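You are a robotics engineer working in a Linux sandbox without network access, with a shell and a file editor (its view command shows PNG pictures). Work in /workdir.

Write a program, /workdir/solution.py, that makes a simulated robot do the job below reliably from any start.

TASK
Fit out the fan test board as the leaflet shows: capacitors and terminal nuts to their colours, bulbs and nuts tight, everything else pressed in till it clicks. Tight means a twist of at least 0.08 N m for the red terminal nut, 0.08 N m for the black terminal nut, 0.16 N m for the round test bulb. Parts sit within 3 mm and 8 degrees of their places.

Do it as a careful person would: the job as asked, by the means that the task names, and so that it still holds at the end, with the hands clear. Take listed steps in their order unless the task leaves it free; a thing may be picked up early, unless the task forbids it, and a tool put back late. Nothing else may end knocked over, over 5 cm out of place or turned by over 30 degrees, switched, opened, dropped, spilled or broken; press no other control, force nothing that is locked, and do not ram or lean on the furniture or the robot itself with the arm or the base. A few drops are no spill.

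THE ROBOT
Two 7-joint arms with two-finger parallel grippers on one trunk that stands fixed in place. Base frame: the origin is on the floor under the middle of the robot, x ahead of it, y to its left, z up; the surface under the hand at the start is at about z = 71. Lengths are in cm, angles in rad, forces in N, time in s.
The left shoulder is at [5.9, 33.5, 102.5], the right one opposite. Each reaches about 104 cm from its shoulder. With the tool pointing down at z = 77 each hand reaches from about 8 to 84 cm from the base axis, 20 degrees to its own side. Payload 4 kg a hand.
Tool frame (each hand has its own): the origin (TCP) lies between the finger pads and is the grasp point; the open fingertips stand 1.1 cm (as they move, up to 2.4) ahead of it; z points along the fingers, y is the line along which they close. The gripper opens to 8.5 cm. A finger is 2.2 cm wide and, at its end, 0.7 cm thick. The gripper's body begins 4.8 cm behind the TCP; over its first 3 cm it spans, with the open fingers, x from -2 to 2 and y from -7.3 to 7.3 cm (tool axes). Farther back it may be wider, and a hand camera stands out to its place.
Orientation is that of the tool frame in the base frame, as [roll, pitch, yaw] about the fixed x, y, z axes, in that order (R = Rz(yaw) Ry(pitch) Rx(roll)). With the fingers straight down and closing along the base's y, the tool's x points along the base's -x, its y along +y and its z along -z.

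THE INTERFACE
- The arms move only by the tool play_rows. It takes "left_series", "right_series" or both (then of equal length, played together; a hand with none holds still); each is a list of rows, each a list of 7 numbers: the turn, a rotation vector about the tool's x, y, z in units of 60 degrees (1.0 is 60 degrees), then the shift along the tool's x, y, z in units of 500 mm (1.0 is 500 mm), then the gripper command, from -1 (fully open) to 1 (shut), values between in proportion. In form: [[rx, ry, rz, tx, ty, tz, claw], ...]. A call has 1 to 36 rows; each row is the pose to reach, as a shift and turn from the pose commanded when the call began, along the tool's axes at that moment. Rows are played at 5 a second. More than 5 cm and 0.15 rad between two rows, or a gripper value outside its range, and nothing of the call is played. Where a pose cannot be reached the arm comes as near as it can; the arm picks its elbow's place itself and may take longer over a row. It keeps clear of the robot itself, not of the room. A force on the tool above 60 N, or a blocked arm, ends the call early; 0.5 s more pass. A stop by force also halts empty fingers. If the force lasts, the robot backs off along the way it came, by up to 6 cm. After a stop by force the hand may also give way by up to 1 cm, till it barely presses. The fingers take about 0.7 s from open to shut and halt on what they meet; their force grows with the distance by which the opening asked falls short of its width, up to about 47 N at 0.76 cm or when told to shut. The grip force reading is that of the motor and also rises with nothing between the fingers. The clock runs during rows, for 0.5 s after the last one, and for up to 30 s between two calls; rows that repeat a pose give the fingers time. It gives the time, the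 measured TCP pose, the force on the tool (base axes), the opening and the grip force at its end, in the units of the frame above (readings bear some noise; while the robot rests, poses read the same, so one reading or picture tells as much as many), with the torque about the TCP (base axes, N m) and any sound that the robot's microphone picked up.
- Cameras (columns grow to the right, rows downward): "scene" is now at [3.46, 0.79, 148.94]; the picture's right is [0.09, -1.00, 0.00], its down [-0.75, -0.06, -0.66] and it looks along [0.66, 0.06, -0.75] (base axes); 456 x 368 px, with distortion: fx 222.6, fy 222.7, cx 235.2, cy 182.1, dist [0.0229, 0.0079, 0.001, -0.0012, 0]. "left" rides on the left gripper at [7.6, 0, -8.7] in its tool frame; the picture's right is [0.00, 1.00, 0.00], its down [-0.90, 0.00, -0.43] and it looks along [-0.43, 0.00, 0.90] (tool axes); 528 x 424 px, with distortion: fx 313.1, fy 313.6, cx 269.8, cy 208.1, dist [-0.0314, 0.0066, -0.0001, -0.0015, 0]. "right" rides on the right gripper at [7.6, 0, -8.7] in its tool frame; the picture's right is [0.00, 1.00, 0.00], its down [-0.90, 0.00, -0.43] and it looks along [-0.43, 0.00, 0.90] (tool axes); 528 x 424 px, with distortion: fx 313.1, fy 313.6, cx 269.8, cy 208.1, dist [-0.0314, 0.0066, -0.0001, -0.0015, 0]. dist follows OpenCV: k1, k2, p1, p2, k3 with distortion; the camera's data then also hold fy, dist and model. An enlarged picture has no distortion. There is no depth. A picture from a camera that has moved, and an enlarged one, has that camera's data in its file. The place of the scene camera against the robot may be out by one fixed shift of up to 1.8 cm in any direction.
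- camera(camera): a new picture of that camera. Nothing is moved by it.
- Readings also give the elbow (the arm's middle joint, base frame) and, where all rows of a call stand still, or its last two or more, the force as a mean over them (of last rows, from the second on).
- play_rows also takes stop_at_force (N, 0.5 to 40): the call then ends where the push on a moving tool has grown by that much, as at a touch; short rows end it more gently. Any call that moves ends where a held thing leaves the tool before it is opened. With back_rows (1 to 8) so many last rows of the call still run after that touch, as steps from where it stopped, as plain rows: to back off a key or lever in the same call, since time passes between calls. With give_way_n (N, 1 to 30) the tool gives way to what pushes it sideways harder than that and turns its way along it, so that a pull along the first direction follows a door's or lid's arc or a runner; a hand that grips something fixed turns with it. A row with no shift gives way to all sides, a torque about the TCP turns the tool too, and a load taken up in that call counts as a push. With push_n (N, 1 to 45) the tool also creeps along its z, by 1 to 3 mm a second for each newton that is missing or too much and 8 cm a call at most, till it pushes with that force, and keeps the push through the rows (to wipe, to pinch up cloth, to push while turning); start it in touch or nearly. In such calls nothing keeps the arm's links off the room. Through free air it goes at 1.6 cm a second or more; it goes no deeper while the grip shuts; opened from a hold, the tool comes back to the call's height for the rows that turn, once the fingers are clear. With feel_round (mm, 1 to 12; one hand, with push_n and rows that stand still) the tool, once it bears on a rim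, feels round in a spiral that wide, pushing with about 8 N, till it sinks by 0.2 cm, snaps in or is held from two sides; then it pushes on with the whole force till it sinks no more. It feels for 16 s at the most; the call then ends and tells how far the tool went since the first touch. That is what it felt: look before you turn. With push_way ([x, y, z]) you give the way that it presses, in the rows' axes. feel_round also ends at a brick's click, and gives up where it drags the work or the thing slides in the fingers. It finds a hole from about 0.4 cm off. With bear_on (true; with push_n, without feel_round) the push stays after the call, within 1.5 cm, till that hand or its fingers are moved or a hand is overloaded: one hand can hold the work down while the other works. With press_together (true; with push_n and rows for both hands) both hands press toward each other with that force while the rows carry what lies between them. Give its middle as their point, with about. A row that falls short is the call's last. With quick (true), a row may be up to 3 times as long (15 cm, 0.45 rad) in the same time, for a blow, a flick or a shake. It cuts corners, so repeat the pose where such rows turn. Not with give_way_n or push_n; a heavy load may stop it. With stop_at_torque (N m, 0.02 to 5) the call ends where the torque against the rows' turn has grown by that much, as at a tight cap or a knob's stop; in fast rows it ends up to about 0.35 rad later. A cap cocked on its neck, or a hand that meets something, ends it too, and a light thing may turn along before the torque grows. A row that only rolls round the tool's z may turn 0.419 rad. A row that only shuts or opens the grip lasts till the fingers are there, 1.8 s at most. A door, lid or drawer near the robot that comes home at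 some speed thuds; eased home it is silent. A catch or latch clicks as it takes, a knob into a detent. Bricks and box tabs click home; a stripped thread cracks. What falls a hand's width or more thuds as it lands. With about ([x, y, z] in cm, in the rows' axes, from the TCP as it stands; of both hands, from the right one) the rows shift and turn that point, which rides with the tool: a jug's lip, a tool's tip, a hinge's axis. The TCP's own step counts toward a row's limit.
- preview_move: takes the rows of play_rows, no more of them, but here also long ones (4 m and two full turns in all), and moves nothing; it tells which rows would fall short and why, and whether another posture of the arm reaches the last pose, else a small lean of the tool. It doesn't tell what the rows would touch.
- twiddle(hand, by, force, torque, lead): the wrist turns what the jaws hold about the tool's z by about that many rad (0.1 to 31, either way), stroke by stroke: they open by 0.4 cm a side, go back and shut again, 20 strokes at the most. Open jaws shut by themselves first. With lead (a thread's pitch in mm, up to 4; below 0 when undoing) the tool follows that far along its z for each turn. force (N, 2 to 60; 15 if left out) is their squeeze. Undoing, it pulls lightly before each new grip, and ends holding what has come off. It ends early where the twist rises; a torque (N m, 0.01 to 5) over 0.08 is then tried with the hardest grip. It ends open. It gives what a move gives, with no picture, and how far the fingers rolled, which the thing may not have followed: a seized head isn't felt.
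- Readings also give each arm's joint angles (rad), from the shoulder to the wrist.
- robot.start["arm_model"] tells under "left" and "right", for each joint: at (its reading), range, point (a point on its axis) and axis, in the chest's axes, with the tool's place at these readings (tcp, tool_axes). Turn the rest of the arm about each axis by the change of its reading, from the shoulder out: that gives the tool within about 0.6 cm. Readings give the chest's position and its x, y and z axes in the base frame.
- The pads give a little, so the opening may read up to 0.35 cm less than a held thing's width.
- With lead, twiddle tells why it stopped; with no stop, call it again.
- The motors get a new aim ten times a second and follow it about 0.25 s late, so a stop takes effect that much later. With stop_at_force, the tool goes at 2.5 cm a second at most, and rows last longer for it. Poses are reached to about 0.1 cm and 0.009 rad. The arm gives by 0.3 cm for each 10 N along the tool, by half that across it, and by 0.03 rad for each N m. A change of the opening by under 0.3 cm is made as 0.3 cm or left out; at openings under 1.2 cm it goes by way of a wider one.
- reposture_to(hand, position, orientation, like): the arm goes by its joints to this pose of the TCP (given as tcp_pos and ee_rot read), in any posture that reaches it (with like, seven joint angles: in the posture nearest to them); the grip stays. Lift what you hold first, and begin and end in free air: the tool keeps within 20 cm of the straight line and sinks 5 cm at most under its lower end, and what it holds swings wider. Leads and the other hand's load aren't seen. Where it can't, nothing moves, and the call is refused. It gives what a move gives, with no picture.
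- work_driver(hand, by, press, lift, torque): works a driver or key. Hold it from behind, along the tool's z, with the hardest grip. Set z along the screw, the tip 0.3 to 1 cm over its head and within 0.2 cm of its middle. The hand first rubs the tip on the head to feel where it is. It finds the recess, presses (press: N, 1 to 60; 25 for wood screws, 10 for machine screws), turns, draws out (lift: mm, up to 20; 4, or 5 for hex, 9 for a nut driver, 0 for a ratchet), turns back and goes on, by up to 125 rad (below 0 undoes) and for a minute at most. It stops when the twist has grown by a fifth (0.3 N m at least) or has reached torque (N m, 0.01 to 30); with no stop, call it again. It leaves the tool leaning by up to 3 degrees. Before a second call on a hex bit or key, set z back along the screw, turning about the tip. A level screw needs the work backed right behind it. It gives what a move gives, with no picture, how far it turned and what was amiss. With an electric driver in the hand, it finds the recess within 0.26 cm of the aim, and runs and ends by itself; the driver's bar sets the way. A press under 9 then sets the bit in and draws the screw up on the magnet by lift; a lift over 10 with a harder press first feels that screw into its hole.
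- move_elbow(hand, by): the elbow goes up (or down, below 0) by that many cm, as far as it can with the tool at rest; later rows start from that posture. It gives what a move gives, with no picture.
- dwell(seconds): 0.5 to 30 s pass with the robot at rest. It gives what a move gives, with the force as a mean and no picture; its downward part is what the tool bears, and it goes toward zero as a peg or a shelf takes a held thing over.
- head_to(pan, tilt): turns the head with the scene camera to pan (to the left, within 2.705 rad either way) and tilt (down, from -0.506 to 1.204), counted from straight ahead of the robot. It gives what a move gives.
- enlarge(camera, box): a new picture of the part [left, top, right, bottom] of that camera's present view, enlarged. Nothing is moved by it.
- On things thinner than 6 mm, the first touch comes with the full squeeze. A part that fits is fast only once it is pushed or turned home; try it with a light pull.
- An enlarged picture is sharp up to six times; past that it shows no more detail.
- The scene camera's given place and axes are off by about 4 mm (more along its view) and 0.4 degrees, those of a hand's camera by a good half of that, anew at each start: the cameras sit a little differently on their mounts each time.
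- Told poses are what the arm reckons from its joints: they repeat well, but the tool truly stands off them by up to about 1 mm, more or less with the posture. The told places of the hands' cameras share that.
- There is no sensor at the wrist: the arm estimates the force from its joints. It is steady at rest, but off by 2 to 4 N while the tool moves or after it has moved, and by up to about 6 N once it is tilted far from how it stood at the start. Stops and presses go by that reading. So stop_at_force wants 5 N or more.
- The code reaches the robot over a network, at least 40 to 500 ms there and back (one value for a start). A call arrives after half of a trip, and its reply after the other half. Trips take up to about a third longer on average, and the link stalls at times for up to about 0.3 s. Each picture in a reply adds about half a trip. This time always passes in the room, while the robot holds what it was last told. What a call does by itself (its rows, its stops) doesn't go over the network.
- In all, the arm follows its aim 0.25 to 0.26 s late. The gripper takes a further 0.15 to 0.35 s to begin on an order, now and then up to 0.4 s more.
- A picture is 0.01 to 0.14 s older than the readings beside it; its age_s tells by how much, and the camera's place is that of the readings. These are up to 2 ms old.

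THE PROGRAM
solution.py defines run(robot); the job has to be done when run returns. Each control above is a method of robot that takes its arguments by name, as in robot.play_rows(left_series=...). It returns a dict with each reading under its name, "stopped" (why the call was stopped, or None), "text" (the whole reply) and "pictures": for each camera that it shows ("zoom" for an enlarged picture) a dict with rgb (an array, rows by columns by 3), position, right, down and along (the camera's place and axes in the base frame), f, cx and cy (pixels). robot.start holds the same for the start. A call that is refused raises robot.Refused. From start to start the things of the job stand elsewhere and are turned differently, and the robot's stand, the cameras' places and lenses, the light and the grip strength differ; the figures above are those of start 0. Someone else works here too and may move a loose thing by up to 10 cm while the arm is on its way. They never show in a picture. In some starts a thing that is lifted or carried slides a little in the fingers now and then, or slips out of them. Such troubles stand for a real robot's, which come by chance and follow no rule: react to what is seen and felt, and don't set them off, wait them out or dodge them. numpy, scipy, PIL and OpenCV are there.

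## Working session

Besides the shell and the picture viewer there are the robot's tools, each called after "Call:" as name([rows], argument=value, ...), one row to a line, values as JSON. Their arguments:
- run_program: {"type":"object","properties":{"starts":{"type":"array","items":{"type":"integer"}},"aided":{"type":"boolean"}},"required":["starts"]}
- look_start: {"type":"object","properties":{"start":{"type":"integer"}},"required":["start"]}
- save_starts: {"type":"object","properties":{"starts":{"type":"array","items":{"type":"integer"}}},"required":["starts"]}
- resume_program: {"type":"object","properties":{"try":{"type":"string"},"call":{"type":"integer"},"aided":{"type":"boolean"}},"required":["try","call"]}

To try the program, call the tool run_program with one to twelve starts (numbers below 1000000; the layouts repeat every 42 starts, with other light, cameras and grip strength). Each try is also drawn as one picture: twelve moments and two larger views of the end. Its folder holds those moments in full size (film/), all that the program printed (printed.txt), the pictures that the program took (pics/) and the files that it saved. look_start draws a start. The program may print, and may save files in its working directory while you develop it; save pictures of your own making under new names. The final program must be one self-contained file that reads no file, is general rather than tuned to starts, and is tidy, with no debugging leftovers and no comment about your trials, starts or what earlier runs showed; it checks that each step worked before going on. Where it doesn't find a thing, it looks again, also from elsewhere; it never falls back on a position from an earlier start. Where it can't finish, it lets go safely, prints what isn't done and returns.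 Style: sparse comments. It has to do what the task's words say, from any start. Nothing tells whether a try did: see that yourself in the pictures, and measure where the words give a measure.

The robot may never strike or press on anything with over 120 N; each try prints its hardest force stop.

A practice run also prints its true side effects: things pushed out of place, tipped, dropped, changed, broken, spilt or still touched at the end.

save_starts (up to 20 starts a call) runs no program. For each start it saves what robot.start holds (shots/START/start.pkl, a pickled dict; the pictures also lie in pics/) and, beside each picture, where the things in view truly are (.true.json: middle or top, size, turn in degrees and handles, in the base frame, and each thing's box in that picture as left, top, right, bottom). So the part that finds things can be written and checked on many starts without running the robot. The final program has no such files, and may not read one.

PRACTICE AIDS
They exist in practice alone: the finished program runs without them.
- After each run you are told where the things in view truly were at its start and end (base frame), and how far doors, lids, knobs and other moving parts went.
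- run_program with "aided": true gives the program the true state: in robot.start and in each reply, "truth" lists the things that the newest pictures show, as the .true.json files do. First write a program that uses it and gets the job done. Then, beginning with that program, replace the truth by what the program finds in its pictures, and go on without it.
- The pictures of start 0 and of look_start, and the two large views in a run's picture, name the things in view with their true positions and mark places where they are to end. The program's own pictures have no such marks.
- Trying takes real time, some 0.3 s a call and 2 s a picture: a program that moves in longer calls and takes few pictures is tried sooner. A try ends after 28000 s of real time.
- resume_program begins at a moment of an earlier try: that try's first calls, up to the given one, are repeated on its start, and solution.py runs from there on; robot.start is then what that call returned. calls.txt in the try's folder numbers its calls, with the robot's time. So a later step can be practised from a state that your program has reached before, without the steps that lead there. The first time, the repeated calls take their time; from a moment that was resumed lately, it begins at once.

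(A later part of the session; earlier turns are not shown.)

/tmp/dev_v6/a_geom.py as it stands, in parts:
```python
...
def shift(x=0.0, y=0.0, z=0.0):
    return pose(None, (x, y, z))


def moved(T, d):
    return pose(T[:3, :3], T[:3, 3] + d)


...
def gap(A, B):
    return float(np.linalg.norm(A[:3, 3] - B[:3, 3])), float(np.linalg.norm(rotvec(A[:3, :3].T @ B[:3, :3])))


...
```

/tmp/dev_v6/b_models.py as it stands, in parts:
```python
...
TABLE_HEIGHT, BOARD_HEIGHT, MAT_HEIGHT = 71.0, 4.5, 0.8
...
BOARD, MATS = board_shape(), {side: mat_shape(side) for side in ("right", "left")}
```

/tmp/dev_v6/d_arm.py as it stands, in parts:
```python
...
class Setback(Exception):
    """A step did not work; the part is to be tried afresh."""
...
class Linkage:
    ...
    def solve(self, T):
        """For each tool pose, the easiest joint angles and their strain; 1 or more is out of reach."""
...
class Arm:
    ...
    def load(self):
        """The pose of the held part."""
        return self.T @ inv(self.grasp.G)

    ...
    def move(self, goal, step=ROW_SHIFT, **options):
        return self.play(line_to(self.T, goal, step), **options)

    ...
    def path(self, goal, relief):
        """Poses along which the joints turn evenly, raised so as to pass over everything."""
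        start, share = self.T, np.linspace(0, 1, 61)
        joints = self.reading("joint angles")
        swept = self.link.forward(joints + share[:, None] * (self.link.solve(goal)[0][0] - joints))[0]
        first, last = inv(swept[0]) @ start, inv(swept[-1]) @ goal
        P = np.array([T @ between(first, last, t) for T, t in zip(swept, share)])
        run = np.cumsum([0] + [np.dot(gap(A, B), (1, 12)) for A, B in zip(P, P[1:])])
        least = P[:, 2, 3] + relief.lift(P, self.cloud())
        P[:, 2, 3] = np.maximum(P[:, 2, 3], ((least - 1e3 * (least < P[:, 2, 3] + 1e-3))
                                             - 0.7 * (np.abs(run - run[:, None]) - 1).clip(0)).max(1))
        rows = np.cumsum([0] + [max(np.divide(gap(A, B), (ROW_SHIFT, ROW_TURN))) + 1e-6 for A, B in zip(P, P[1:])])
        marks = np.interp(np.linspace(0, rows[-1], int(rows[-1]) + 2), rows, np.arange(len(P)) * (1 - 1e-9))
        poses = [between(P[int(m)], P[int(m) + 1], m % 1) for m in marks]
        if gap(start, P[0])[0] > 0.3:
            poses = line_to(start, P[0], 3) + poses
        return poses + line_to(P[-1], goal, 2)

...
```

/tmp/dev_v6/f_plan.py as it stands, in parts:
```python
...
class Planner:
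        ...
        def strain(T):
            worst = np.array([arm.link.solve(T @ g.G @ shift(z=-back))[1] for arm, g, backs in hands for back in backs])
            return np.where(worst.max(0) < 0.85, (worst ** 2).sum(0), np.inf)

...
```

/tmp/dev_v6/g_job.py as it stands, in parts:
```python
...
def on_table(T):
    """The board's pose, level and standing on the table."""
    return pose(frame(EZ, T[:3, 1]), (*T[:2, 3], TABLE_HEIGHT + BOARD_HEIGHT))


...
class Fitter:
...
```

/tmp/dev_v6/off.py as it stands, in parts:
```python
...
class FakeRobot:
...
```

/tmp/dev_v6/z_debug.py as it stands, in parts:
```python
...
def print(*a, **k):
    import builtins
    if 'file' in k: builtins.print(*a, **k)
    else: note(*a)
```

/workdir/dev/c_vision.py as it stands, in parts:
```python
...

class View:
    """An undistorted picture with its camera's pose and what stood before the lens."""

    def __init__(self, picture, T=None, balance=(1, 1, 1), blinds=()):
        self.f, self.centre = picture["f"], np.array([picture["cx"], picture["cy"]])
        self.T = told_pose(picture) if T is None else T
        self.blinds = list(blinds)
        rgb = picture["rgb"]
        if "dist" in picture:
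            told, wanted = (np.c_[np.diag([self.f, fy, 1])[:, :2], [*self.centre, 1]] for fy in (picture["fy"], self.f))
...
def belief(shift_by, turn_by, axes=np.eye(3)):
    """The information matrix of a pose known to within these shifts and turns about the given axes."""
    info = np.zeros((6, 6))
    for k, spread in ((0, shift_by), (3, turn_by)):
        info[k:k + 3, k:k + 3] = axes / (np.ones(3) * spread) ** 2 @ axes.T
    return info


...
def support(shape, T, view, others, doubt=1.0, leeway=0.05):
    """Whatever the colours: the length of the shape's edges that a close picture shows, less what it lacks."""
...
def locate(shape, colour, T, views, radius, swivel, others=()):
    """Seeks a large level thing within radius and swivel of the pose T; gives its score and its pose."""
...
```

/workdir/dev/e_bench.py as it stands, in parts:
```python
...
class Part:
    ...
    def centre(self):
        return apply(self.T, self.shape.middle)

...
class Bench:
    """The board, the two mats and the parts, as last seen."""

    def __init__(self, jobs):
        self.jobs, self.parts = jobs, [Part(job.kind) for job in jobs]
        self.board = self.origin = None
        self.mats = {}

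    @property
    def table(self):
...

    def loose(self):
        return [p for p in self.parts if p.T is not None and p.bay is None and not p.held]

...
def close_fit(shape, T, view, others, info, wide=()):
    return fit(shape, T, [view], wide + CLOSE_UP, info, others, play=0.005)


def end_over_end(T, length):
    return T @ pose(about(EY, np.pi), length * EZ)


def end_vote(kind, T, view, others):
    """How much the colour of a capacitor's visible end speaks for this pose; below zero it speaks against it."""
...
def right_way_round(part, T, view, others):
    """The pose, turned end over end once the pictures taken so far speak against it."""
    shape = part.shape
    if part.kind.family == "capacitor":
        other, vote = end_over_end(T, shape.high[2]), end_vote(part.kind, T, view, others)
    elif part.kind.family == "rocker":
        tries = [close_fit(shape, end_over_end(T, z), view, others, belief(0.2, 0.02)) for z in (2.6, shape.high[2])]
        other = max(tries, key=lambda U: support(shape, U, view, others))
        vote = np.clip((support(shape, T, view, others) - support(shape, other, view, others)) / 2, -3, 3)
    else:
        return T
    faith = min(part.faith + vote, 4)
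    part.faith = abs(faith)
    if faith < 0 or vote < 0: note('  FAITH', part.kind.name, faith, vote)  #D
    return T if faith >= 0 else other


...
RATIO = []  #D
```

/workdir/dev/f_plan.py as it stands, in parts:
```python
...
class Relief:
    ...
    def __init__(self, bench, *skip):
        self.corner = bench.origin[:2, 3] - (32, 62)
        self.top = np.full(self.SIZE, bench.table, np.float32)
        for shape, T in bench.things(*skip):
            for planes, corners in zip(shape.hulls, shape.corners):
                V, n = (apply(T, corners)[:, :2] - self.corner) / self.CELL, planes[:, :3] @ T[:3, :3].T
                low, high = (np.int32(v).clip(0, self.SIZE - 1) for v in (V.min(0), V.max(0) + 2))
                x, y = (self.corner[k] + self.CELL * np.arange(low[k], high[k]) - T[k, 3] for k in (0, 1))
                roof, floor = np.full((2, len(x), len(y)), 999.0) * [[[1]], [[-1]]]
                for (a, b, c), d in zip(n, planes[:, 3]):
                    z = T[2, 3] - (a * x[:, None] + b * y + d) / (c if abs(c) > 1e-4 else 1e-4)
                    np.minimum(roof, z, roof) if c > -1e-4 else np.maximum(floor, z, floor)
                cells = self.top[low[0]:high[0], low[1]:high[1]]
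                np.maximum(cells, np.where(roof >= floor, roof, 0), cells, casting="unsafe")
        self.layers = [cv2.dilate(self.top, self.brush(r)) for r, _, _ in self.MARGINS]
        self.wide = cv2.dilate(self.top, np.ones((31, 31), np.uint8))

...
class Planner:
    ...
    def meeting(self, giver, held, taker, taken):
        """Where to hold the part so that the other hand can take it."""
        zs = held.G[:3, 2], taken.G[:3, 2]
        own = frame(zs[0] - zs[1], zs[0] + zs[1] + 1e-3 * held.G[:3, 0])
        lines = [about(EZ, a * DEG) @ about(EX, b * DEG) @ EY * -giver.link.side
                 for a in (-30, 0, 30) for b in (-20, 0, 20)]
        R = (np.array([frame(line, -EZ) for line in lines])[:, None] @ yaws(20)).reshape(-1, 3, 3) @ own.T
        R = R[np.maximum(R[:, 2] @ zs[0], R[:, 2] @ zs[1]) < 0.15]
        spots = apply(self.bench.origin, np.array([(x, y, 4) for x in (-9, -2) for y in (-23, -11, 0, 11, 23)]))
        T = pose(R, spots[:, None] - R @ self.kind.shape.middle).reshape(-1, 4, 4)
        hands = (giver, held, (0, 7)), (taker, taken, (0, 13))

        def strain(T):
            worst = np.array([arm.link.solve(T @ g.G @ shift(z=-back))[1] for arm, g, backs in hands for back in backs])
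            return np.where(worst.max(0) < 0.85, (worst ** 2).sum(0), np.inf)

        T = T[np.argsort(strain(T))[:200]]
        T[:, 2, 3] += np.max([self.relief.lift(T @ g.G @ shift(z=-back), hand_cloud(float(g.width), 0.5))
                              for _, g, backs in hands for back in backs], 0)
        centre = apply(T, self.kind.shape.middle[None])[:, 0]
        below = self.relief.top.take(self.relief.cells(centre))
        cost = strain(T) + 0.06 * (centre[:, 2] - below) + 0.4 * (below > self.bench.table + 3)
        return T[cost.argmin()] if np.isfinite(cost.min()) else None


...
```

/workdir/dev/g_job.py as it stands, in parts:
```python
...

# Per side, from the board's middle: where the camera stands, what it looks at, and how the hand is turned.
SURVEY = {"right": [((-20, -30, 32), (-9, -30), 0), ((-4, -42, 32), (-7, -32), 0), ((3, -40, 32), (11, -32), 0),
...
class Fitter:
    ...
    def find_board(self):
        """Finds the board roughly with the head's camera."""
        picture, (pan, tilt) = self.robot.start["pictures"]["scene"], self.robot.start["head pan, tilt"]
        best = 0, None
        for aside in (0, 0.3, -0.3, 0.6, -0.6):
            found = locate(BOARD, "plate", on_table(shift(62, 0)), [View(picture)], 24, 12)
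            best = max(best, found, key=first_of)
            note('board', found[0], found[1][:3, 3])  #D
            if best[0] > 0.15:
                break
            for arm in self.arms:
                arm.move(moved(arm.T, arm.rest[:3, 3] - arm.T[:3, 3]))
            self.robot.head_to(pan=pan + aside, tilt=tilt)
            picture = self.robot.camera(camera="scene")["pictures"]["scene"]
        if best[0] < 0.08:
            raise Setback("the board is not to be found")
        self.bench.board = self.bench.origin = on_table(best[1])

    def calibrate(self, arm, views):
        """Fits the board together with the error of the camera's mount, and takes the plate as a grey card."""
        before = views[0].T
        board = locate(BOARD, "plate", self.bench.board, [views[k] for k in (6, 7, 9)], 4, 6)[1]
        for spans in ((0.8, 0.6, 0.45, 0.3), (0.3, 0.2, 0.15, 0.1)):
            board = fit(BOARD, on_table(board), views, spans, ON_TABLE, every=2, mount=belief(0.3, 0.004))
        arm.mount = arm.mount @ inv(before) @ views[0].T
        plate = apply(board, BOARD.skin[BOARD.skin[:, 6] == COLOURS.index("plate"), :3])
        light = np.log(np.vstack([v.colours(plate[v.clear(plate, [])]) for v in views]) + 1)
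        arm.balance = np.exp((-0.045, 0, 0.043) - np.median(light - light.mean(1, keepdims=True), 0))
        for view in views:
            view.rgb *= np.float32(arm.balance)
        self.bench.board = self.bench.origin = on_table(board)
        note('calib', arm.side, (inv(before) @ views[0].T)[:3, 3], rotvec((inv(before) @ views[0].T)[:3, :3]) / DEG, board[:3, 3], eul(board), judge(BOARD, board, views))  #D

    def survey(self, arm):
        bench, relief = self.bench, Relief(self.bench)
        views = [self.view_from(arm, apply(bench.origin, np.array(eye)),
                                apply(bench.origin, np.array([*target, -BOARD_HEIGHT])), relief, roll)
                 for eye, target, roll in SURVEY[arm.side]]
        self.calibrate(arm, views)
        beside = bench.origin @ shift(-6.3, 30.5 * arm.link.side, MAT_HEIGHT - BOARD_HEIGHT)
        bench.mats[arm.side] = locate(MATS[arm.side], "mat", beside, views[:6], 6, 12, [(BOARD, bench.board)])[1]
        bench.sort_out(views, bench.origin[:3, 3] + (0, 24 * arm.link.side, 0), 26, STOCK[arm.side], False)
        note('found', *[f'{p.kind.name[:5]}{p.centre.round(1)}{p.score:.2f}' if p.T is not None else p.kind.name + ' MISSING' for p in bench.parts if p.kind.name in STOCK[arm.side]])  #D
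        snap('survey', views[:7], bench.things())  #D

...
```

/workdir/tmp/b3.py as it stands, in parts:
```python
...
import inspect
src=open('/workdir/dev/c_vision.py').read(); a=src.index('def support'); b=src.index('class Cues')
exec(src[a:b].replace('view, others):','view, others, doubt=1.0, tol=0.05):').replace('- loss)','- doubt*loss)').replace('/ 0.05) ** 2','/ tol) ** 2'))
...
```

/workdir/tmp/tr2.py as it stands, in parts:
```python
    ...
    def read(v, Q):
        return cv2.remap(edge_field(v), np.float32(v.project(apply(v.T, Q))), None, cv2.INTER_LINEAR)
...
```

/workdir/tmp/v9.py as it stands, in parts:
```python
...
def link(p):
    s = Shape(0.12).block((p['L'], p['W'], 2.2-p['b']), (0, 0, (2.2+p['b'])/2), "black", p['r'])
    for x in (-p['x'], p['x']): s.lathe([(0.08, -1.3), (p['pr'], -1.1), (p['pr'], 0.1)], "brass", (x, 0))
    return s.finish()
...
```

```bash
cd /workdir && cat tmp/t_board.py; echo -----; cat tmp/t_mat.py; echo -----; cat tmp/t_path.py; echo ----; cat tmp/t_white.py; echo ----; cat dev/off.py; cat dev/z_debug.py
```

```text
exec(open('/workdir/dev/off.py').read())
import json
def white_point(rgb):
    light=rgb.reshape(-1,3).astype(float); light=light[light.max(1)<250]
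    tint=np.log(light[light.sum(1)>np.percentile(light.sum(1),95)]+1)
    return np.exp((0.02,0,-0.02)-np.median(tint-tint.mean(1,keepdims=True),0))
for k in map(int,sys.argv[1:]):
    st=pickle.load(open(f'/workdir/shots/{k}/start.pkl','rb')); tr=json.load(open(f'/workdir/shots/{k}/pics/000_scene.true.json')); tr=tr if isinstance(tr,list) else tr['things']
    bal=white_point(st['pictures']['scene']['rgb']); v=View(st['pictures']['scene'],balance=bal); t=time.time()
    sc,B=locate(BOARD,'plate',on_table(shift(62,0)),[v],24,180); r=list(RATIO); t1=time.time()-t
    P=apply(B,BOARD.skin[BOARD.skin[:,6]==COLOURS.index('plate'),:3]); c=np.log(v.colours(P)+1); c=np.median(c-c.mean(1,keepdims=True),0)
    near=shift(*B[:2,3],71.8)@shift(-6.3,-30.5,0)
    ms,M=locate(MATS['right'],'mat',near,[v],12,12,[(BOARD,B)])
    print(k,r[:3],(B[:2,3]-tr[0]['centre'][:2]).round(1),bal,c,'mat',round(ms,2),flush=True)
-----
exec(open('/workdir/dev/off.py').read())
for k in map(int,sys.argv[1:]):
    D,out=calibrated(k)
    for side,sg in (('right',-1),('left',1)):
        B=on_table(out[side+'B']); t=time.time()
        ms,M=locate(MATS[side],'mat',B@shift(-6.3,30.5*sg,-3.7),out[side][:6],7,180,[(BOARD,B)])
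        print(k,side,len(out[side]),RATIO[:5],(inv(B)@M)[:2,3].round(1),round(time.time()-t,1),flush=True)
-----
exec(open('/workdir/dev/off.py').read())
import re,glob
rows=[]
for run in sorted(glob.glob('runs/023_start*')):
    k=int(run.split('start')[1])
    if k==26: continue
    f=fitter(k,run+'/dbg/state00.pkl'); o=f.bench.origin[:2,3]; last={}
    for l in open(run+'/mycalls.txt'):
        m=re.match(r" *([\d.]+) play_rows \{'(\w+)_series': (\d+)(.*?)\} p (\[.*?\]).* w ([\d.]+) ([\d.]+) q (\[.*?\])",l)
        if not m: continue
        t,side,n,opt,p,w,g,q=m.groups(); q=np.array(eval(q)); arm=f.arms[side=='right']
        if side in last and float(g)>15 and float(w)>1 and int(n)>=8 and not opt:
            P=arm.link.forward(last[side]+np.linspace(0,1,61)[:,None]*(q-last[side]))[0]
            ends=P[[0,-1],:2,3]; I=P.copy(); I[:,:2,3]=np.maximum(P[:,:2,3],np.minimum(ends.min(0),o+(-8,-35)))
            edge=lambda X:np.minimum(X[:,0,3]-o[0]+23,X[:,1,3]-o[1]+50)
            q0,s0=arm.link.solve(P); q1,s1=arm.link.solve(I)
            rows.append((k,float(t),int(n),np.abs(I-P).max(),(edge(P)<10).mean(),(edge(I)<10).mean(),edge(P).min(),edge(I).min(),s0.max(),s1.max(),np.abs(np.diff(q0,axis=0)).max(),np.abs(np.diff(q1,axis=0)).max(),q0[:,5].min(),q1[:,5].min()))
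        last[side]=q
R=np.array(rows); print(len(R),'share within 10 cm',R[:,2]@R[:,4]/R[:,2].sum(),R[:,2]@R[:,5]/R[:,2].sum())
print(R[R[:,3]>2.5].round(2))
np.set_printoptions(threshold=100000)
R=R[R[:,2]!=13]; print(len(R),'share within 10 cm',R[:,2]@R[:,4]/R[:,2].sum(),R[:,2]@R[:,5]/R[:,2].sum())
print('k t n maxshift share0 share1 edge0 edge1 s0 s1 dq0 dq1 q5 q5'); print(R[R[:,3]>3].round(2))
----
exec(open('/workdir/dev/off.py').read())
import glob
kind=KINDS['white capacitor']; shape=kind.shape
fs=[f for f in sorted(glob.glob('runs/02[0123]_start*/dbg/*.pkl')) if any(t in f for t in('_hand','_pick','_taker'))]
for n,f in enumerate(fs):
    d=pickle.load(open(f,'rb'))
    if d['items'][0][0]!='white capacitor': continue
    v,it,o=saved(f); T=it[0][1]
    facing=unit(v.eye-apply(T,2.3*EZ))@T[:3,2]
    if abs(facing)<0.3: continue
    A=close_fit(shape,T,v,o,belief(0.2,0.02)); B=close_fit(shape,end_over_end(T,4.6),v,o,belief(0.2,0.02))
    print(f[5:16],f.split('/')[-1][:-4],round(facing,2),'colour',round(float(end_vote(kind,T,v,o)),1),'support',round(support(shape,A,v,o),1),round(support(shape,A,v,o)-support(shape,B,v,o),1),flush=True)
----
"""offline Fitter from a state file: F=fitter(start,'runs/.../stateNN.pkl')"""
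import os; os.environ['PARTS']='a_geom b_models c_vision d_arm e_bench f_plan g_job'
exec(open('/workdir/dev/lib.py').read())
def note(*a): print(*a)
class FakeRobot:
    Refused=KeyError
    def __init__(s,k): s.start=pickle.load(open(f'/workdir/shots/{k%42}/start.pkl','rb'))
def fitter(k,path):
    f=Fitter(FakeRobot(k)); d,b=pickle.load(open(path,'rb')),f.bench
    b.board,b.origin,b.mats=d['board'],d['origin'],d['mats']
    for p,v in zip(b.parts,d['parts']): p.T,p.bay,p.last_seen,p.setbacks=v
    for j,(k,done) in zip(f.jobs,d['jobs']): j.part,j.done=None if k is None else b.parts[k],done
    return f
SH={k.name:k.shape for k in KINDS.values()}; SH.update(board=BOARD,leaflet=LEAFLET,**MATS)
def saved(path):
    d=pickle.load(open(path,'rb')); v=View.__new__(View); v.f,v.centre,v.T=d['f'],d['centre'],d['T']; v.rgb=np.float32(cv2.imdecode(d['png'],1)); v.size=np.array(v.rgb.shape[1::-1])
    v.blinds=[(SH[s] if isinstance(s,str) else hand_shape(s),T) for s,T in d['blinds']]
    return v,d['items'],[(SH[s],T) for s,T in d['others']]


# DEBUG
import os, pickle, sys, time, glob, traceback
np.set_printoptions(suppress=True, precision=2, linewidth=250)
STATE = dict(calls=0, time=0.0, snaps=0, log=None, robot=None)
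def eul(T): return Rotation.from_matrix(T[:3, :3]).as_euler('xyz', degrees=True).round(1)
def note(*a):
    if STATE['log']:
        print(f"{STATE['time']:7.1f}", *[round(float(x), 2) if isinstance(x, (float, np.floating)) else x for x in a], file=STATE['log'], flush=True)
def begin(robot):
    STATE.update(log=open('log.txt', 'w'), calls_log=open('mycalls.txt', 'w'), robot=robot, time=robot.start['time'], t0=time.time())
    os.makedirs('dbg', exist_ok=True)
def called(arm, control, arguments, reply):
    STATE['time'] = reply.get('time', STATE['time'])
    if control in ('camera', 'enlarge'):
        STATE['truth'] = reply.get('truth'); return
    extra = {k: v for k, v in reply.items() if not k.startswith(('time', 'stopped', 'stops so far', 'text', 'pictures', 'truth', 'chest', 'head', 'left_', 'right_', 'left joints allow', 'right joints allow'))}
    args = {k: (len(v) if k.endswith('series') else np.round(v, 2).tolist() if not isinstance(v, str) else v) for k, v in arguments.items()}
    r = lambda n: reply.get(arm.side + '_' + n)
    print(f"{STATE['time']:7.1f}", control, args, 'p', r('tcp_pos'), 'F', r('contact_force'), 'M', r('moment'), 'w', r('gripper_width'), r('grasp_force'), 'q', r('joint angles'), (reply['stopped'] or '')[:110], extra or '', file=STATE['calls_log'], flush=True)
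    if (extra and extra != {'heard': 'snap'} and 'sank and bears' not in str(reply['stopped'])) or (reply['stopped'] and not any(w in reply['stopped'] for w in ('as much as was asked', 'sank and bears'))): note('    !', arm.side, control, (reply['stopped'] or '')[:110], extra or '')
def plan_note(job, step):
    if step.action:
        tool = None if step.T is None else step.T @ step.grasp.G
        note(' >', step.action, step.arm.side, round(float(step.cost), 1), 'w', step.grasp and float(step.grasp.width), '' if tool is None else (tool[:3, 3].round(1), 'tilt', round(angle(tool[:3, 2], -EZ) / DEG)), step.slack)
def snap(tag, views, items, others=None):
    for v in views:
        im = np.clip(v.rgb[..., ::-1], 0, 255).astype('u1').copy()
        for sh, T in items:
            if sh is LEAFLET: continue
            seen = open_edges(sh, T, v, in_line(sh, T, v, items if others is None else others), 1); P, M, role, _ = sh.contour(apply(inv(T), v.eye)); role = np.minimum(role, seen); seen = role > 0
            for q, r in zip(v.project(apply(T, P[seen])), role[seen]):
                cv2.circle(im, (int(q[0] * 16), int(q[1] * 16)), 16 if len(views) == 1 else 8, [0, (255, 255, 0), (0, 255, 255), (0, 255, 0)][r], -1, cv2.LINE_AA, 4)
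        STATE['snaps'] += 1
        name = f"dbg/{STATE['time']:06.1f}_{STATE['snaps']:03d}_{tag}"
        cv2.imwrite(name + '.jpg', im)
        if len(views) == 1 or tag == 'inspect':
            names = {id(k.shape): k.name for k in KINDS.values()}; names.update({id(BOARD): 'board', id(LEAFLET): 'leaflet', id(MATS['left']): 'left', id(MATS['right']): 'right'})
            blind = lambda s: names.get(id(s)) or next(round(w / 10, 1) for w in range(90) if hand_shape.cache_info() and abs(s.corners[0][:, 1].max() + w / 20) < 0.03)
            pickle.dump(dict(png=cv2.imencode('.jpg', np.clip(v.rgb, 0, 255).astype('u1'), [1, 97])[1], f=v.f, centre=v.centre, T=v.T, blinds=[(blind(s), T) for s, T in v.blinds], items=[(names[id(s)], T) for s, T in items], others=[(names[id(s)], T) for s, T in others or []], truth=STATE.get('truth')), open(name + '.pkl', 'wb'))
def dump(f):
    b = f.bench
    return dict(board=b.board, origin=b.origin, mats=b.mats, parts=[(p.T, p.bay, p.last_seen, p.setbacks) for p in b.parts], jobs=[(None if j.part is None else b.parts.index(j.part), j.done) for j in f.jobs], arms=[(a.mount, a.balance, a.opening, a.lens | dict(rgb=a.lens['rgb'].shape)) for a in f.arms], job=None, time=STATE['time'])
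def checkpoint(f, job):
    k = (f.jobs + [None]).index(job)
    note('=====', k, job, 'cpu', round(time.process_time()), 'real', round(time.time() - STATE['t0']))
    pickle.dump(dump(f), open(f'dbg/state{k:02d}.pkl', 'wb'))
def restore(f):
    if not CFG.get('state') or f.robot.start['time'] < 1: return False
    d, b = pickle.load(open(CFG['state'], 'rb')), f.bench
    b.board, b.origin, b.mats = d['board'], d['origin'], d['mats']
    for p, v in zip(b.parts, d['parts']): p.T, p.bay, p.last_seen, p.setbacks = v
    for j, (k, done) in zip(f.jobs, d['jobs']): j.part, j.done = None if k is None else b.parts[k], done
    for a, v in zip(f.arms, d['arms']): a.mount, a.balance, a.opening = v[:3]
    return True
def skip(job):
    only = CFG.get('only', {}).get(int(round(STATE['robot'].start['left_tcp_pos'][0] * 100)))
    return job.done or (only is not None and not any(w in job.kind.name for w in only.split()))
_run = run
def run(robot):
    try: _run(robot)
    except Exception: note(traceback.format_exc()); print('CRASH', traceback.format_exc()[-300:])
    note('END cpu', round(time.process_time()), 'real', round(time.time() - STATE['t0']))
def print(*a, **k):
    import builtins
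    if 'file' in k: builtins.print(*a, **k)
    else: note(*a)
```

View /workdir/runs/025_start26/pics/000_scene.png

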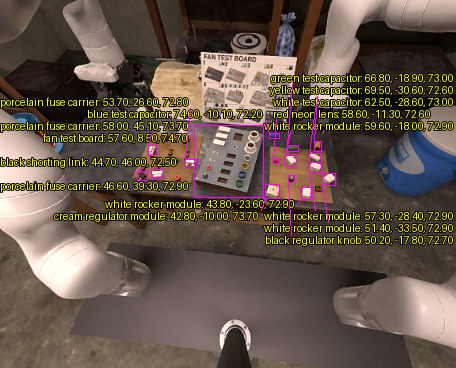

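```bash
cd /workdir && ls runs/025_start26/pics shots/26/pics; python3 - <<'E'
import json
for k in (26,68,110,25):
    tr=json.load(open(f'/workdir/shots/{k}/pics/000_scene.true.json')); tr=tr if isinstance(tr,list) else tr['things']
    print(k,[ (t.get('name'),t.get('centre'),t.get('turn') or t.get('yaw')) for t in tr[:4]], tr[0].keys())
E
cat dev/b_models.py | sed -n 1,172p
```

```text
runs/025_start26/pics:
000_left.json
000_left.png
000_right.json
000_right.png
000_scene.json
000_scene.png

shots/26/pics:
000_left.json
000_left.png
000_left.true.json
000_right.json
000_right.png
000_right.true.json
000_scene.json
000_scene.png
000_scene.true.json
26 [('fan test board', [57.6, 8.5, 74.7], 171.0), ('white rocker module', [43.8, -23.6, 72.9], -99.0), ('white rocker module', [59.6, -18.0, 72.9], -55.0), ('white rocker module', [57.3, -28.4, 72.9], -19.0)] dict_keys(['name', 'centre', 'size', 'yaw', 'tilt', 'foot_top_z', 'box'])
68 [('fan test board', [57.5, 8.5, 74.7], 171.0), ('white rocker module', [43.8, -23.6, 72.9], -99.0), ('white rocker module', [59.6, -18.0, 72.9], -55.0), ('white rocker module', [57.3, -28.4, 72.9], -19.0)] dict_keys(['name', 'centre', 'size', 'yaw', 'tilt', 'foot_top_z', 'box'])
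110 [('fan test board', [57.5, 8.5, 74.7], 171.0), ('white rocker module', [43.8, -23.6, 72.9], -99.0), ('white rocker module', [59.6, -18.0, 72.9], -55.0), ('white rocker module', [57.3, -28.4, 72.9], -19.0)] dict_keys(['name', 'centre', 'size', 'yaw', 'tilt', 'foot_top_z', 'box'])
25 [('fan test board', [65.5, -6.0, 74.7], -90.0), ('white rocker module', [50.4, -18.1, 72.1], -121.0), ('white rocker module', [46.3, -34.8, 72.9], -176.0), ('white rocker module', [56.9, -38.5, 72.9], -122.0)] dict_keys(['name', 'centre', 'size', 'yaw', 'tilt', 'foot_top_z', 'box'])


# ---------------------------------------------------------------- the things of the job

ROW = 7.2
BAYS = -0.4 - 4.3 * np.arange(4)
FUSE_BAYS = 4.6 + 4.2 * np.arange(3)
TERMINALS = {"red": -9.2, "black": -13.5}
SOCKETS = (5.5, 12.2)
RING_COLOURS = ("white", "yellow", "blue", "green")
TABLE_HEIGHT, BOARD_HEIGHT, MAT_HEIGHT = 71.0, 4.5, 0.8


def board_shape():
    """Origin in the middle of the plate's top, x away from the robot."""
    s = Shape(0.3).block((22, 32, BOARD_HEIGHT), (0, 0, -BOARD_HEIGHT / 2), "any", edges=False)
    s.window((22, 32), (0, 0, 0), "plate", 0.6, 2.0).window((4.02, 4.42), (0, 11.2, 0), "brown", 0.1, 1.2)
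    s.disc(0.6, 0.01, "any", (0, 5)).disc(0.9, 0.01, "any", (0, 5))
    for y, colour in zip(BAYS, RING_COLOURS):
        s.window((4.02, 2.22), (0, y, 0), "brown", 0.1, 1.1)
        s.lathe([(1.5, 0), (1.5, 1.4)], colour, (ROW, y), bare=(0, 2)).disc(1.22, 1.4, "any", (ROW, y))
    for y, x in itertools.product(BAYS[:2], (-0.95, 0.95)):
        s.disc(0.19, 0.01, "any", (x - ROW, y)).disc(0.41, 0.01, "brass", (x - ROW, y))
    for colour, y in TERMINALS.items():
        s.lathe([(1.1, 0), (1.1, 0.5)], colour, (-ROW, y)).lathe([(0.3, 0.5), (0.3, 1.8)], "brass", (-ROW, y))
    for y in FUSE_BAYS:
        s.block((5.2, 2.4, 1.4), (-ROW, y, 0.7), "any", edges=False)
        s.window((5.2, 2.4), (-ROW, y, 1.4), "white", 0.4, 1.2)
    for y in SOCKETS:
        s.lathe([(2.7, 0), (2.7, 0.4)], "white", (ROW, y))
        s.lathe([(1.9, 0.4), (1.9, 2.95)], "white", (ROW, y), bare=(2,)).disc(1.47, 2.95, "any", (ROW, y))
    return s.finish()


def rocker_shape():
    s = Shape().block((4.0, 2.2, 2.6), (0, 0, 1.3), "white", 0.06)
    for k in (-1, 1):
        s.block((1.9, 1.6, 0.6), (0.6 * k, 0, 2.68), "white", R=turn(-0.13 * k * EY))
    return s.finish()


def regulator_shape():
    s = Shape().block((4.0, 4.4, 2.6), (0, 0, 1.3), "cream", 0.06)
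    return s.lathe([(0.3, 2.6), (0.3, 3.8)], "steel").finish()


def knob_shape():
    s = Shape(0.18).lathe([(1.3, 0), (1.22, 1.68), (0.98, 1.8)], "black", bare=(3,))
    return s.disc(0.79, 1.8, "white", weight=3).finish()


def lens_shape():
    s = Shape(0.14).lathe([(0.5, 0), (0.6, 0.1), (0.6, 0.97)], "black")
    return s.lathe([(0.85, 0.97), (0.85, 1.9), (0.62, 2.45), (0.1, 2.6)], "red").finish()


def capacitor_shape(colour):
    s = Shape().lathe([(1.2, 0), (1.2, 4.44), (1.07, 4.6)], colour, bare=(0, 3))
    return s.disc(0.98, 4.6, "dark", weight=8).disc(0.98, 0, colour, up=-1, weight=8, rim=False).finish()


def fuse_shape():
    s = Shape(0.2).block((4.6, 2.0, 1.4), (0, 0, 0.7), "white", 0.3).block((3.3, 1.2, 1.3), (0, 0, 1.75), "white", 0.3)
    for x in (-1.4, 1.4):
        s.block((0.8, 0.12, 1.3), (x, 0, -0.45), "brass")
    return s.finish()


def link_shape():
    s = Shape(0.18).block((3.2, 1.4, 2.3), (0, 0, 1.05), "black", 0.25)
    for x in (-0.95, 0.95):
        s.lathe([(0.08, -1.3), (0.19, -1.1), (0.19, 0.1)], "brass", (x, 0))
    return s.finish()


def nut_shape(colour):
    s = Shape(0.18).lathe([(1.24, 0), (1.24, 1.6)], colour)
    return s.disc(0.41, 1.6, "any").disc(0.41, 0, "any", up=-1).finish()


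def bulb_shape():
    s = Shape(0.22).lathe([(0.45, 0), (1.3, 0.68), (1.3, 2.56)], "steel").lathe([(1.28, 2.56), (1.63, 3.9)], "white")
    return s.ball(2.25, 5.35, "white").finish()


MAT_SIZE = (27.0, 25.5)
HOLDERS = {"lens": [(-7.5, -7.5)], "fuse": [(0.5, -8), (0.5, 0), (0.5, 8)], "link": [(-8, 3.5), (-8, 9.5)],
           "bulb": [(9.5, -5), (9.5, 5)]}


def mat_shape(side):
    """Origin in the middle of the top; the holders stand on it."""
    s = Shape(0.4).block((*MAT_SIZE, MAT_HEIGHT), (0, 0, -MAT_HEIGHT / 2), "any", edges=False)
    s.window(MAT_SIZE, (0, 0, 0), "mat", 0.3, 2.5)
    if side == "right":
        return s.block((2.6, 2.6, 1.05), (*HOLDERS["lens"][0], 0.525), "brown", 0.1).finish()
    for (x, y), (dx, length) in itertools.product(HOLDERS["fuse"], ((-2.12, 0.4), (0, 1.6), (2.12, 0.4))):
        s.block((length, 1.6, 1.3), (x + dx, y, 0.65), "brown", 0.08)
    for at in HOLDERS["link"]:
        s.block((3.4, 1.6, 1.3), (*at, 0.65), "brown", 0.1)
    for at in HOLDERS["bulb"]:
        s.lathe([(1.97, 0), (1.97, 2.0)], "brown", at, bare=(0, 2))
    return s.finish()


def fingertip(opening):
    """How far the fingertips stand ahead of the TCP."""
    return 1.08 + 0.95 * (np.sqrt(5.715 ** 2 - (opening / 2 - 0.49) ** 2) - 4.3)


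def hand_boxes(opening):
    """The gripper as boxes (size, centre, axes) in the tool frame, the fingers first."""
    def bar(a, b, width, thickness):
        a, b = np.array([0, *a]), np.array([0, *b])
        length = np.linalg.norm(b - a) + 0.6 * thickness
        return (width, thickness, length), (a + b) / 2, frame(b - a, np.cross(b - a, EX))

    h, t, crank, level = opening / 2, fingertip(opening), (8.5 - opening) / 8.5 * 0.8 - 0.12, np.eye(3)
    boxes = []
    for s in (-1, 1):
        heel, knee = (s * (h + 2.57), t - 5.1), (s * (3.06 + 3.17 * np.cos(crank)), 3.17 * np.sin(crank) - 8.36)
        boxes += [((2.2, 0.75, 3.75), (0, s * (h + 0.375), t - 1.875), level),
                  ((1.4, 0.6, 3.95), (0, s * (h + 1.0), t - 2.325), level),
                  bar((s * (h + 0.9), t - 4.2), heel, 2.7, 1.5),
                  bar((s * (h + 0.8), t - 4.5), (s * 1.32, -7.76), 3.9, 1.2),
                  bar(heel, knee, 2.7, 1.4), bar(knee, (s * 3.06, -8.36), 2.0, 1.4)]
    boxes += [((4.0, 7.5, 4), (0, 0, -8.6), level), ((7.2, 7.2, 5), (0, 0, -11.4), level),
              ((8.4, 8.4, 16), (0, 0, -22), level), ((2.6, 2.6, 2.6), (8.2, 0, -9.9), turn(-0.445 * EY)),
              ((4.6, 1.2, 1.0), (5.4, 0, -11.6), turn(-0.5 * EY)), ((4.4, 9.2, 2.6), (6, 0, -15.4), level),
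              ((2.2, 3.6, 3.8), (-4.9, 0, -10), level)]
    return [tuple(np.array(v, float) for v in box) for box in boxes]


@functools.lru_cache(None)
def hand_shape(opening):
    s = Shape()
    for size, centre, R in hand_boxes(opening)[:13]:
        s.block(size, centre, "any", R=R, edges=False)
    return s.finish()


UPRIGHT, ON_SIDE, ON_END, UPSIDE_DOWN = np.eye(3), turn(90 * DEG * EX), turn(90 * DEG * EY), turn(180 * DEG * EX)


class Kind:
    """A sort of part, with the ways it may lie: the usual ones and those after a fall."""

    def __init__(self, name, shape, colour, is_round, usual, fallen, in_holder=None):
        self.name, self.shape, self.colour, self.round = name, shape, COLOURS.index(colour), is_round
        self.family = name.split()[-1]
        self.usual, self.rests, self.in_holder = usual, usual + fallen, in_holder
        self.twins = pose(yaws(15 if is_round else 180))
        inside = np.stack(np.meshgrid(*[np.arange(a + 0.1, b, 0.25) for a, b in zip(shape.low, shape.high)]), -1)
        self.core = inside[shape.distance(inside) < -0.2]

    def differ(self, A, B):
        """The shift and the turn between two poses, leaving out what makes no difference to the part."""
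        turned = angle(A[:3, 2], B[:3, 2]) if self.round else min(gap(A @ S, B)[1] for S in self.twins)
        return np.linalg.norm(apply(A, self.shape.middle) - apply(B, self.shape.middle)), turned


KINDS = {k.name: k for k in [
    Kind("rocker", rocker_shape(), "white", False, [UPRIGHT, ON_SIDE], [ON_END, UPSIDE_DOWN]),
    Kind("regulator", regulator_shape(), "cream", False, [UPRIGHT], [ON_SIDE, ON_END, turn(148 * DEG * EX)]),
    Kind("knob", knob_shape(), "black", True, [UPRIGHT], [ON_SIDE, UPSIDE_DOWN]),
    Kind("lens", lens_shape(), "red", True, [ON_SIDE], [UPRIGHT], 0.05),
    *[Kind(c + " capacitor", capacitor_shape(c), c, True, [ON_SIDE, UPRIGHT], [UPSIDE_DOWN]) for c in RING_COLOURS],
    Kind("fuse", fuse_shape(), "white", False, [ON_SIDE], [ON_END, UPSIDE_DOWN, turn(48 * DEG * EX)], 1.3),
    Kind("link", link_shape(), "black", False, [ON_SIDE], [ON_END, UPSIDE_DOWN], 1.3),
    *[Kind(c + " nut", nut_shape(c), c, True, [UPRIGHT], [ON_SIDE]) for c in ("red", "black")],
    Kind("bulb", bulb_shape(), "white", True, [turn(79 * DEG * EX)], [], 0.1)]}
BOARD, MATS = board_shape(), {side: mat_shape(side) for side in ("right", "left")}
```

```bash
cd /workdir && python3 - <<'E'
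import re
def sub(path, old, new, count=1):
    s=open(path).read(); assert s.count(old)>=1, (path, old); assert count!=1 or s.count(old)==1, (path, old, s.count(old))
    open(path,'w').write(s.replace(old,new))

# --- vision: white balance of the head picture
sub('dev/c_vision.py','''class View:
    """An undistorted''','''def white_balance(rgb):
    """The gains that turn a picture's brightest unsaturated pixels white."""
    pixels = np.float32(rgb[rgb.max(2) < 250])
    light = np.log(pixels[pixels.sum(1) >= np.percentile(pixels.sum(1), 95)] + 1)
    return np.exp((0.005, -0.01, 0) - np.median(light - light.mean(1, keepdims=True), 0))


class View:
    """An undistorted''')

# --- job: board at any turn
sub('dev/g_job.py','''        """Finds the board roughly with the head's camera."""
        picture, (pan, tilt) = self.robot.start["pictures"]["scene"], self.robot.start["head pan, tilt"]
        best = 0, None
        for aside in (0, 0.3, -0.3, 0.6, -0.6):
            found = locate(BOARD, "plate", on_table(shift(62, 0)), [View(picture)], 24, 12)
            best = max(best, found, key=first_of)
            note('board', found[0], found[1][:3, 3])  #D
            if best[0] > 0.15:
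                break
            for arm in self.arms:
                arm.move(moved(arm.T, arm.rest[:3, 3] - arm.T[:3, 3]))
            self.robot.head_to(pan=pan + aside, tilt=tilt)
            picture = self.robot.camera(camera="scene")["pictures"]["scene"]
        if best[0] < 0.08:
            raise Setback("the board is not to be found")
        self.bench.board = self.bench.origin = on_table(best[1])
''','''        """Finds the board and the right mat roughly with the head's camera."""
        picture, (pan, tilt) = self.robot.start["pictures"]["scene"], self.robot.start["head pan, tilt"]
        found = []
        for aside in (0, 0.3, -0.3, 0.6, -0.6):
            view = View(picture, balance=white_balance(picture["rgb"]))
            found.append((*locate(BOARD, "plate", on_table(shift(62, 0)), [view], 24, 180), view))
            note('board', found[-1][0], found[-1][1][:3, 3], RATIO)  #D
            if found[-1][0] > 0.2:
                break
            for arm in self.arms:
                arm.move(moved(arm.T, arm.rest[:3, 3] - arm.T[:3, 3]))
            self.robot.head_to(pan=pan + aside, tilt=tilt)
            picture = self.robot.camera(camera="scene")["pictures"]["scene"]
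        score, board, view = max(found, key=first_of)
        if score < 0.1:
            raise Setback("the board is not to be found")
        self.bench.board = on_table(board)
        beside = shift(*on_table(board)[:3, 3] + MAT_PLACES["right"])
        self.bench.take_bearings(locate(MATS["right"], "mat", beside, [view], 12, 12, [(BOARD, board)])[1])
        note('origin', self.bench.origin[:3, 3], RATIO)  #D
''')
sub('dev/g_job.py','''        self.bench.board = self.bench.origin = on_table(board)
        note('calib''','''        self.bench.board = on_table(board)
        note('calib''')
sub('dev/g_job.py','''        beside = bench.origin @ shift(-6.3, 30.5 * arm.link.side, MAT_HEIGHT - BOARD_HEIGHT)
        bench.mats[arm.side] = locate(MATS[arm.side], "mat", beside, views[:6], 6, 12, [(BOARD, bench.board)])[1]
''','''        beside = moved(bench.origin, MAT_PLACES[arm.side])
        bench.mats[arm.side] = locate(MATS[arm.side], "mat", beside, views[:6], 7, 180, [(BOARD, bench.board)])[1]
        bench.take_bearings(bench.mats["right"])
        note('mat', bench.mats[arm.side][:3, 3], RATIO, 'origin', bench.origin[:3, 3])  #D
''')
sub('dev/g_job.py','''# Per side, from the board's middle:''','''# Per side, from the bench's middle:''')
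sub('dev/b_models.py','''MAT_SIZE = (27.0, 25.5)
''','''MAT_SIZE = (27.0, 25.5)
MAT_PLACES = {side: np.array([-6.3, y, MAT_HEIGHT - BOARD_HEIGHT]) for side, y in (("left", 30.5), ("right", -30.5))}
''')
sub('dev/e_bench.py','''    """The board, the two mats and the parts, as last seen."""''','''    """The board, the two mats and the parts, as last seen. Origin is the middle of the bench."""''')
sub('dev/e_bench.py','''    def loose(self):
''','''    def take_bearings(self, mat):
        """Reckons the bench's middle from the board or from the right mat, whichever stands more squarely."""
        T = max(self.board, moved(mat, -MAT_PLACES["right"]), key=lambda T: T[0, 0])
        self.origin = shift(*T[:2, 3], self.board[2, 3])

    def loose(self):
''')

# --- carry parts inland
sub('dev/f_plan.py','''        self.corner = bench.origin[:2, 3] - (32, 62)
''','''        self.corner, self.inland = bench.origin[:2, 3] - (32, 62), bench.origin[:2, 3] - (8, 35)
''')
sub('dev/d_arm.py','''        run = np.cumsum([0] + [np.dot(gap(A, B), (1, 12))''','''        if self.part:  # away from the table's edges, in case the part slips
            inland = P.copy()
            inland[:, :2, 3] = np.maximum(P[:, :2, 3], np.minimum(P[[0, -1], :2, 3].min(0), relief.inland))
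            P = inland if self.link.solve(inland)[1].max() <= max(0.85, self.link.solve(P)[1].max()) else P
        run = np.cumsum([0] + [np.dot(gap(A, B), (1, 12))''')
sub('dev/f_plan.py','''        cost = strain(T) + 0.06 * (centre[:, 2] - below) + 0.4 * (below > self.bench.table + 3)
''','''        cost = strain(T) + 0.06 * (centre[:, 2] - below) + 0.4 * (below > self.bench.table + 3) - 0.02 * centre[:, 0]
''')

# --- white capacitor: the rim of the metal end also counts
sub('dev/e_bench.py','''    shape = part.shape
    if part.kind.family == "capacitor":
        other, vote = end_over_end(T, shape.high[2]), end_vote(part.kind, T, view, others)
    elif part.kind.family == "rocker":
        tries = [close_fit(shape, end_over_end(T, z), view, others, belief(0.2, 0.02)) for z in (2.6, shape.high[2])]
        other = max(tries, key=lambda U: support(shape, U, view, others))
        vote = np.clip((support(shape, T, view, others) - support(shape, other, view, others)) / 2, -3, 3)
    else:
        return T
''','''    kind, shape = part.kind, part.shape

    def edge_vote(lengths):
        tries = [close_fit(shape, end_over_end(T, z), view, others, belief(0.2, 0.02)) for z in lengths]
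        best, U = max(((support(shape, U, view, others), U) for U in tries), key=first_of)
        return U, support(shape, T, view, others) - best

    if kind.family == "capacitor":
        other, vote = end_over_end(T, shape.high[2]), end_vote(kind, T, view, others)
        if vote and kind.name.startswith("white") and np.linalg.norm(view.eye - T[:3, 3]) < 0.025 * view.f:
            edges = edge_vote([shape.high[2]])[1]
            vote += np.clip(edges - np.clip(edges, -5, 5), -3, 3)
    elif kind.family == "rocker":
        other, edges = edge_vote([2.6, shape.high[2]])
        vote = np.clip(edges / 2, -3, 3)
    else:
        return T
''')
E
grep -n "def moved\|def shift" -A4 dev/a_geom.py
cat > tmp/t_board2.py <<'E'
exec(open('/workdir/dev/off.py').read())
import json
def note(*a): pass
for k in map(int,sys.argv[1:]):
    r=FakeRobot(0); r.start=pickle.load(open(f'/workdir/shots/{k}/start.pkl','rb')); f=Fitter(r)
    tr=json.load(open(f'/workdir/shots/{k}/pics/000_scene.true.json')); tr=tr if isinstance(tr,list) else tr['things']
    pic=r.start['pictures']['scene']; v=View(pic,balance=white_balance(pic['rgb']))
    sc,B=locate(BOARD,'plate',on_table(shift(62,0)),[v],24,180); R=list(RATIO)
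    f.bench.board=on_table(B)
    ms,M=locate(MATS['right'],'mat',shift(*on_table(B)[:3,3]+MAT_PLACES['right']),[v],12,12,[(BOARD,B)]); f.bench.take_bearings(M)
    print(k,R[:3],(B[:2,3]-tr[0]['centre'][:2]).round(1),'mat',RATIO[0],'origin-true board',(f.bench.origin[:2,3]-tr[0]['centre'][:2]).round(1),flush=True)
E
(python3 tmp/t_board2.py $(seq 0 16) > tmp/o1.txt 2>&1 &) ; python3 tmp/t_board2.py $(seq 17 31) 68 110 > tmp/o2.txt 2>&1; sleep 5; cat tmp/o1.txt tmp/o2.txt
```

```text
67:def shift(x=0.0, y=0.0, z=0.0):
68-    return pose(None, (x, y, z))
69-
70-
71:def moved(T, d):
72-    return pose(T[:3, :3], T[:3, 3] + d)
73-
74-
75-def inv(T):
0 [(0.27, -1), (0.13, -1), (0.12, -1)] [0.3 0.9] mat (0.52, 0) origin-true board [0.3 0.2]
1 [(0.28, -1), (0.14, 0), (0.13, 3)] [ 1.3 -1.1] mat (0.49, 0) origin-true board [ 1.  -1.6]
2 [(0.21, -2), (0.12, 180), (0.11, -4)] [ 1.  -0.5] mat (0.58, 0) origin-true board [ 0.5 -0.7]
3 [(0.3, -1), (0.14, -1), (0.13, 1)] [1.4 1. ] mat (0.57, 0) origin-true board [1.1 0.6]
4 [(0.29, -2), (0.12, 179), (0.12, -1)] [0.9 0.9] mat (0.52, -1) origin-true board [0.5 0.7]
5 [(0.32, -1), (0.14, -1), (0.12, 180)] [0.7 0.1] mat (0.52, 0) origin-true board [ 0.4 -0.1]
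6 [(0.3, -1), (0.14, -1), (0.11, -12)] [0.6 0.3] mat (0.56, -1) origin-true board [0.1 0.1]
7 [(0.33, 0), (0.15, -1), (0.13, 180)] [0.4 1. ] mat (0.49, 0) origin-true board [0.4 1. ]
8 [(0.28, 0), (0.14, 0), (0.12, 0)] [ 0.9 -0.8] mat (0.46, 0) origin-true board [ 0.8 -1.4]
9 [(0.31, -1), (0.14, -1), (0.11, 1)] [ 0.3 -0.8] mat (0.54, 0) origin-true board [-0.  -0.8]
10 [(0.33, -1), (0.14, 0), (0.12, 180)] [0.4 0.7] mat (0.45, 0) origin-true board [0.1 0.7]
11 [(0.36, 0), (0.15, 0), (0.14, 180)] [0.3 0. ] mat (0.56, 0) origin-true board [ 0.2 -0.2]
12 [(0.29, -1), (0.12, 179), (0.12, 3)] [ 1.4 -0.6] mat (0.52, 0) origin-true board [ 0.9 -1. ]
13 [(0.31, -1), (0.14, 179), (0.14, 0)] [ 0.  -0.9] mat (0.54, 0) origin-true board [-0.3 -1.3]
14 [(0.28, -1), (0.13, -2), (0.12, 179)] [ 1.5 -0.2] mat (0.5, -1) origin-true board [ 0.9 -0.4]
15 [(0.31, 0), (0.12, 1), (0.12, 0)] [ 0.5 -0.3] mat (0.46, 0) origin-true board [ 0.4 -0.8]
16 [(0.25, -1), (0.12, 2), (0.12, -13)] [ 1.6 -1.6] mat (0.46, -1) origin-true board [ 1.1 -2.2]
17 [(0.3, -1), (0.14, -1), (0.12, -19)] [ 2.3 -0.4] mat (0.41, 0) origin-true board [ 2.2 -1. ]
18 [(0.26, -1), (0.12, 1), (0.11, 180)] [ 1.4 -0.8] mat (0.43, 0) origin-true board [ 1.2 -1.2]
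19 [(0.27, -1), (0.12, 180), (0.12, -1)] [ 0.2 -0.1] mat (0.52, 0) origin-true board [-0.  -0.3]
20 [(0.27, -2), (0.12, -1), (0.11, -19)] [ 2.1 -1.2] mat (0.49, -1) origin-true board [ 1.7 -1.8]
21 [(0.24, -1), (0.12, 17), (0.11, 17)] [0.1 0.5] mat (0.37, 0) origin-true board [-0.2 -0.1]
22 [(0.3, -1), (0.13, 179), (0.13, 0)] [0.4 0.2] mat (0.48, 0) origin-true board [ 0.1 -0.2]
23 [(0.27, -2), (0.14, -2), (0.13, 15)] [ 1.7 -0.8] mat (0.54, -1) origin-true board [ 0.9 -1.2]
24 [(0.32, -1), (0.13, 0), (0.13, -1)] [ 0.8 -0.9] mat (0.41, -1) origin-true board [ 0.8 -0.9]
25 [(0.29, -1), (0.13, 0), (0.11, 5)] [ 1.7 -0.8] mat (0.48, -1) origin-true board [ 1.7 -0.8]
26 [(0.27, -100), (0.15, -99), (0.15, -99)] [0.3 0. ] mat (0.42, 0) origin-true board [3.1 0.2]
27 [(0.31, -1), (0.13, 180), (0.12, 0)] [0.2 0.2] mat (0.63, 0) origin-true board [ 0.  -0.1]
28 [(0.31, -1), (0.14, 0), (0.14, 0)] [ 0.7 -1. ] mat (0.48, 0) origin-true board [ 0.4 -1.5]
29 [(0.27, -1), (0.12, 0), (0.11, -19)] [0.7 0.4] mat (0.54, 0) origin-true board [0.5 0.1]
30 [(0.26, -1), (0.12, -5), (0.11, 180)] [2.  0.8] mat (0.49, 0) origin-true board [1.6 0.5]
31 [(0.26, -1), (0.15, -1), (0.12, 91)] [2.6 0.7] mat (0.48, 0) origin-true board [2.1 0.5]
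68 [(0.35, -99), (0.16, -99), (0.15, -99)] [-0.3 -0.4] mat (0.51, 0) origin-true board [2.6 0.3]
110 [(0.31, -98), (0.17, -98), (0.15, -99)] [0.7 1.5] mat (0.48, 1) origin-true board [4.1 1.7]
```

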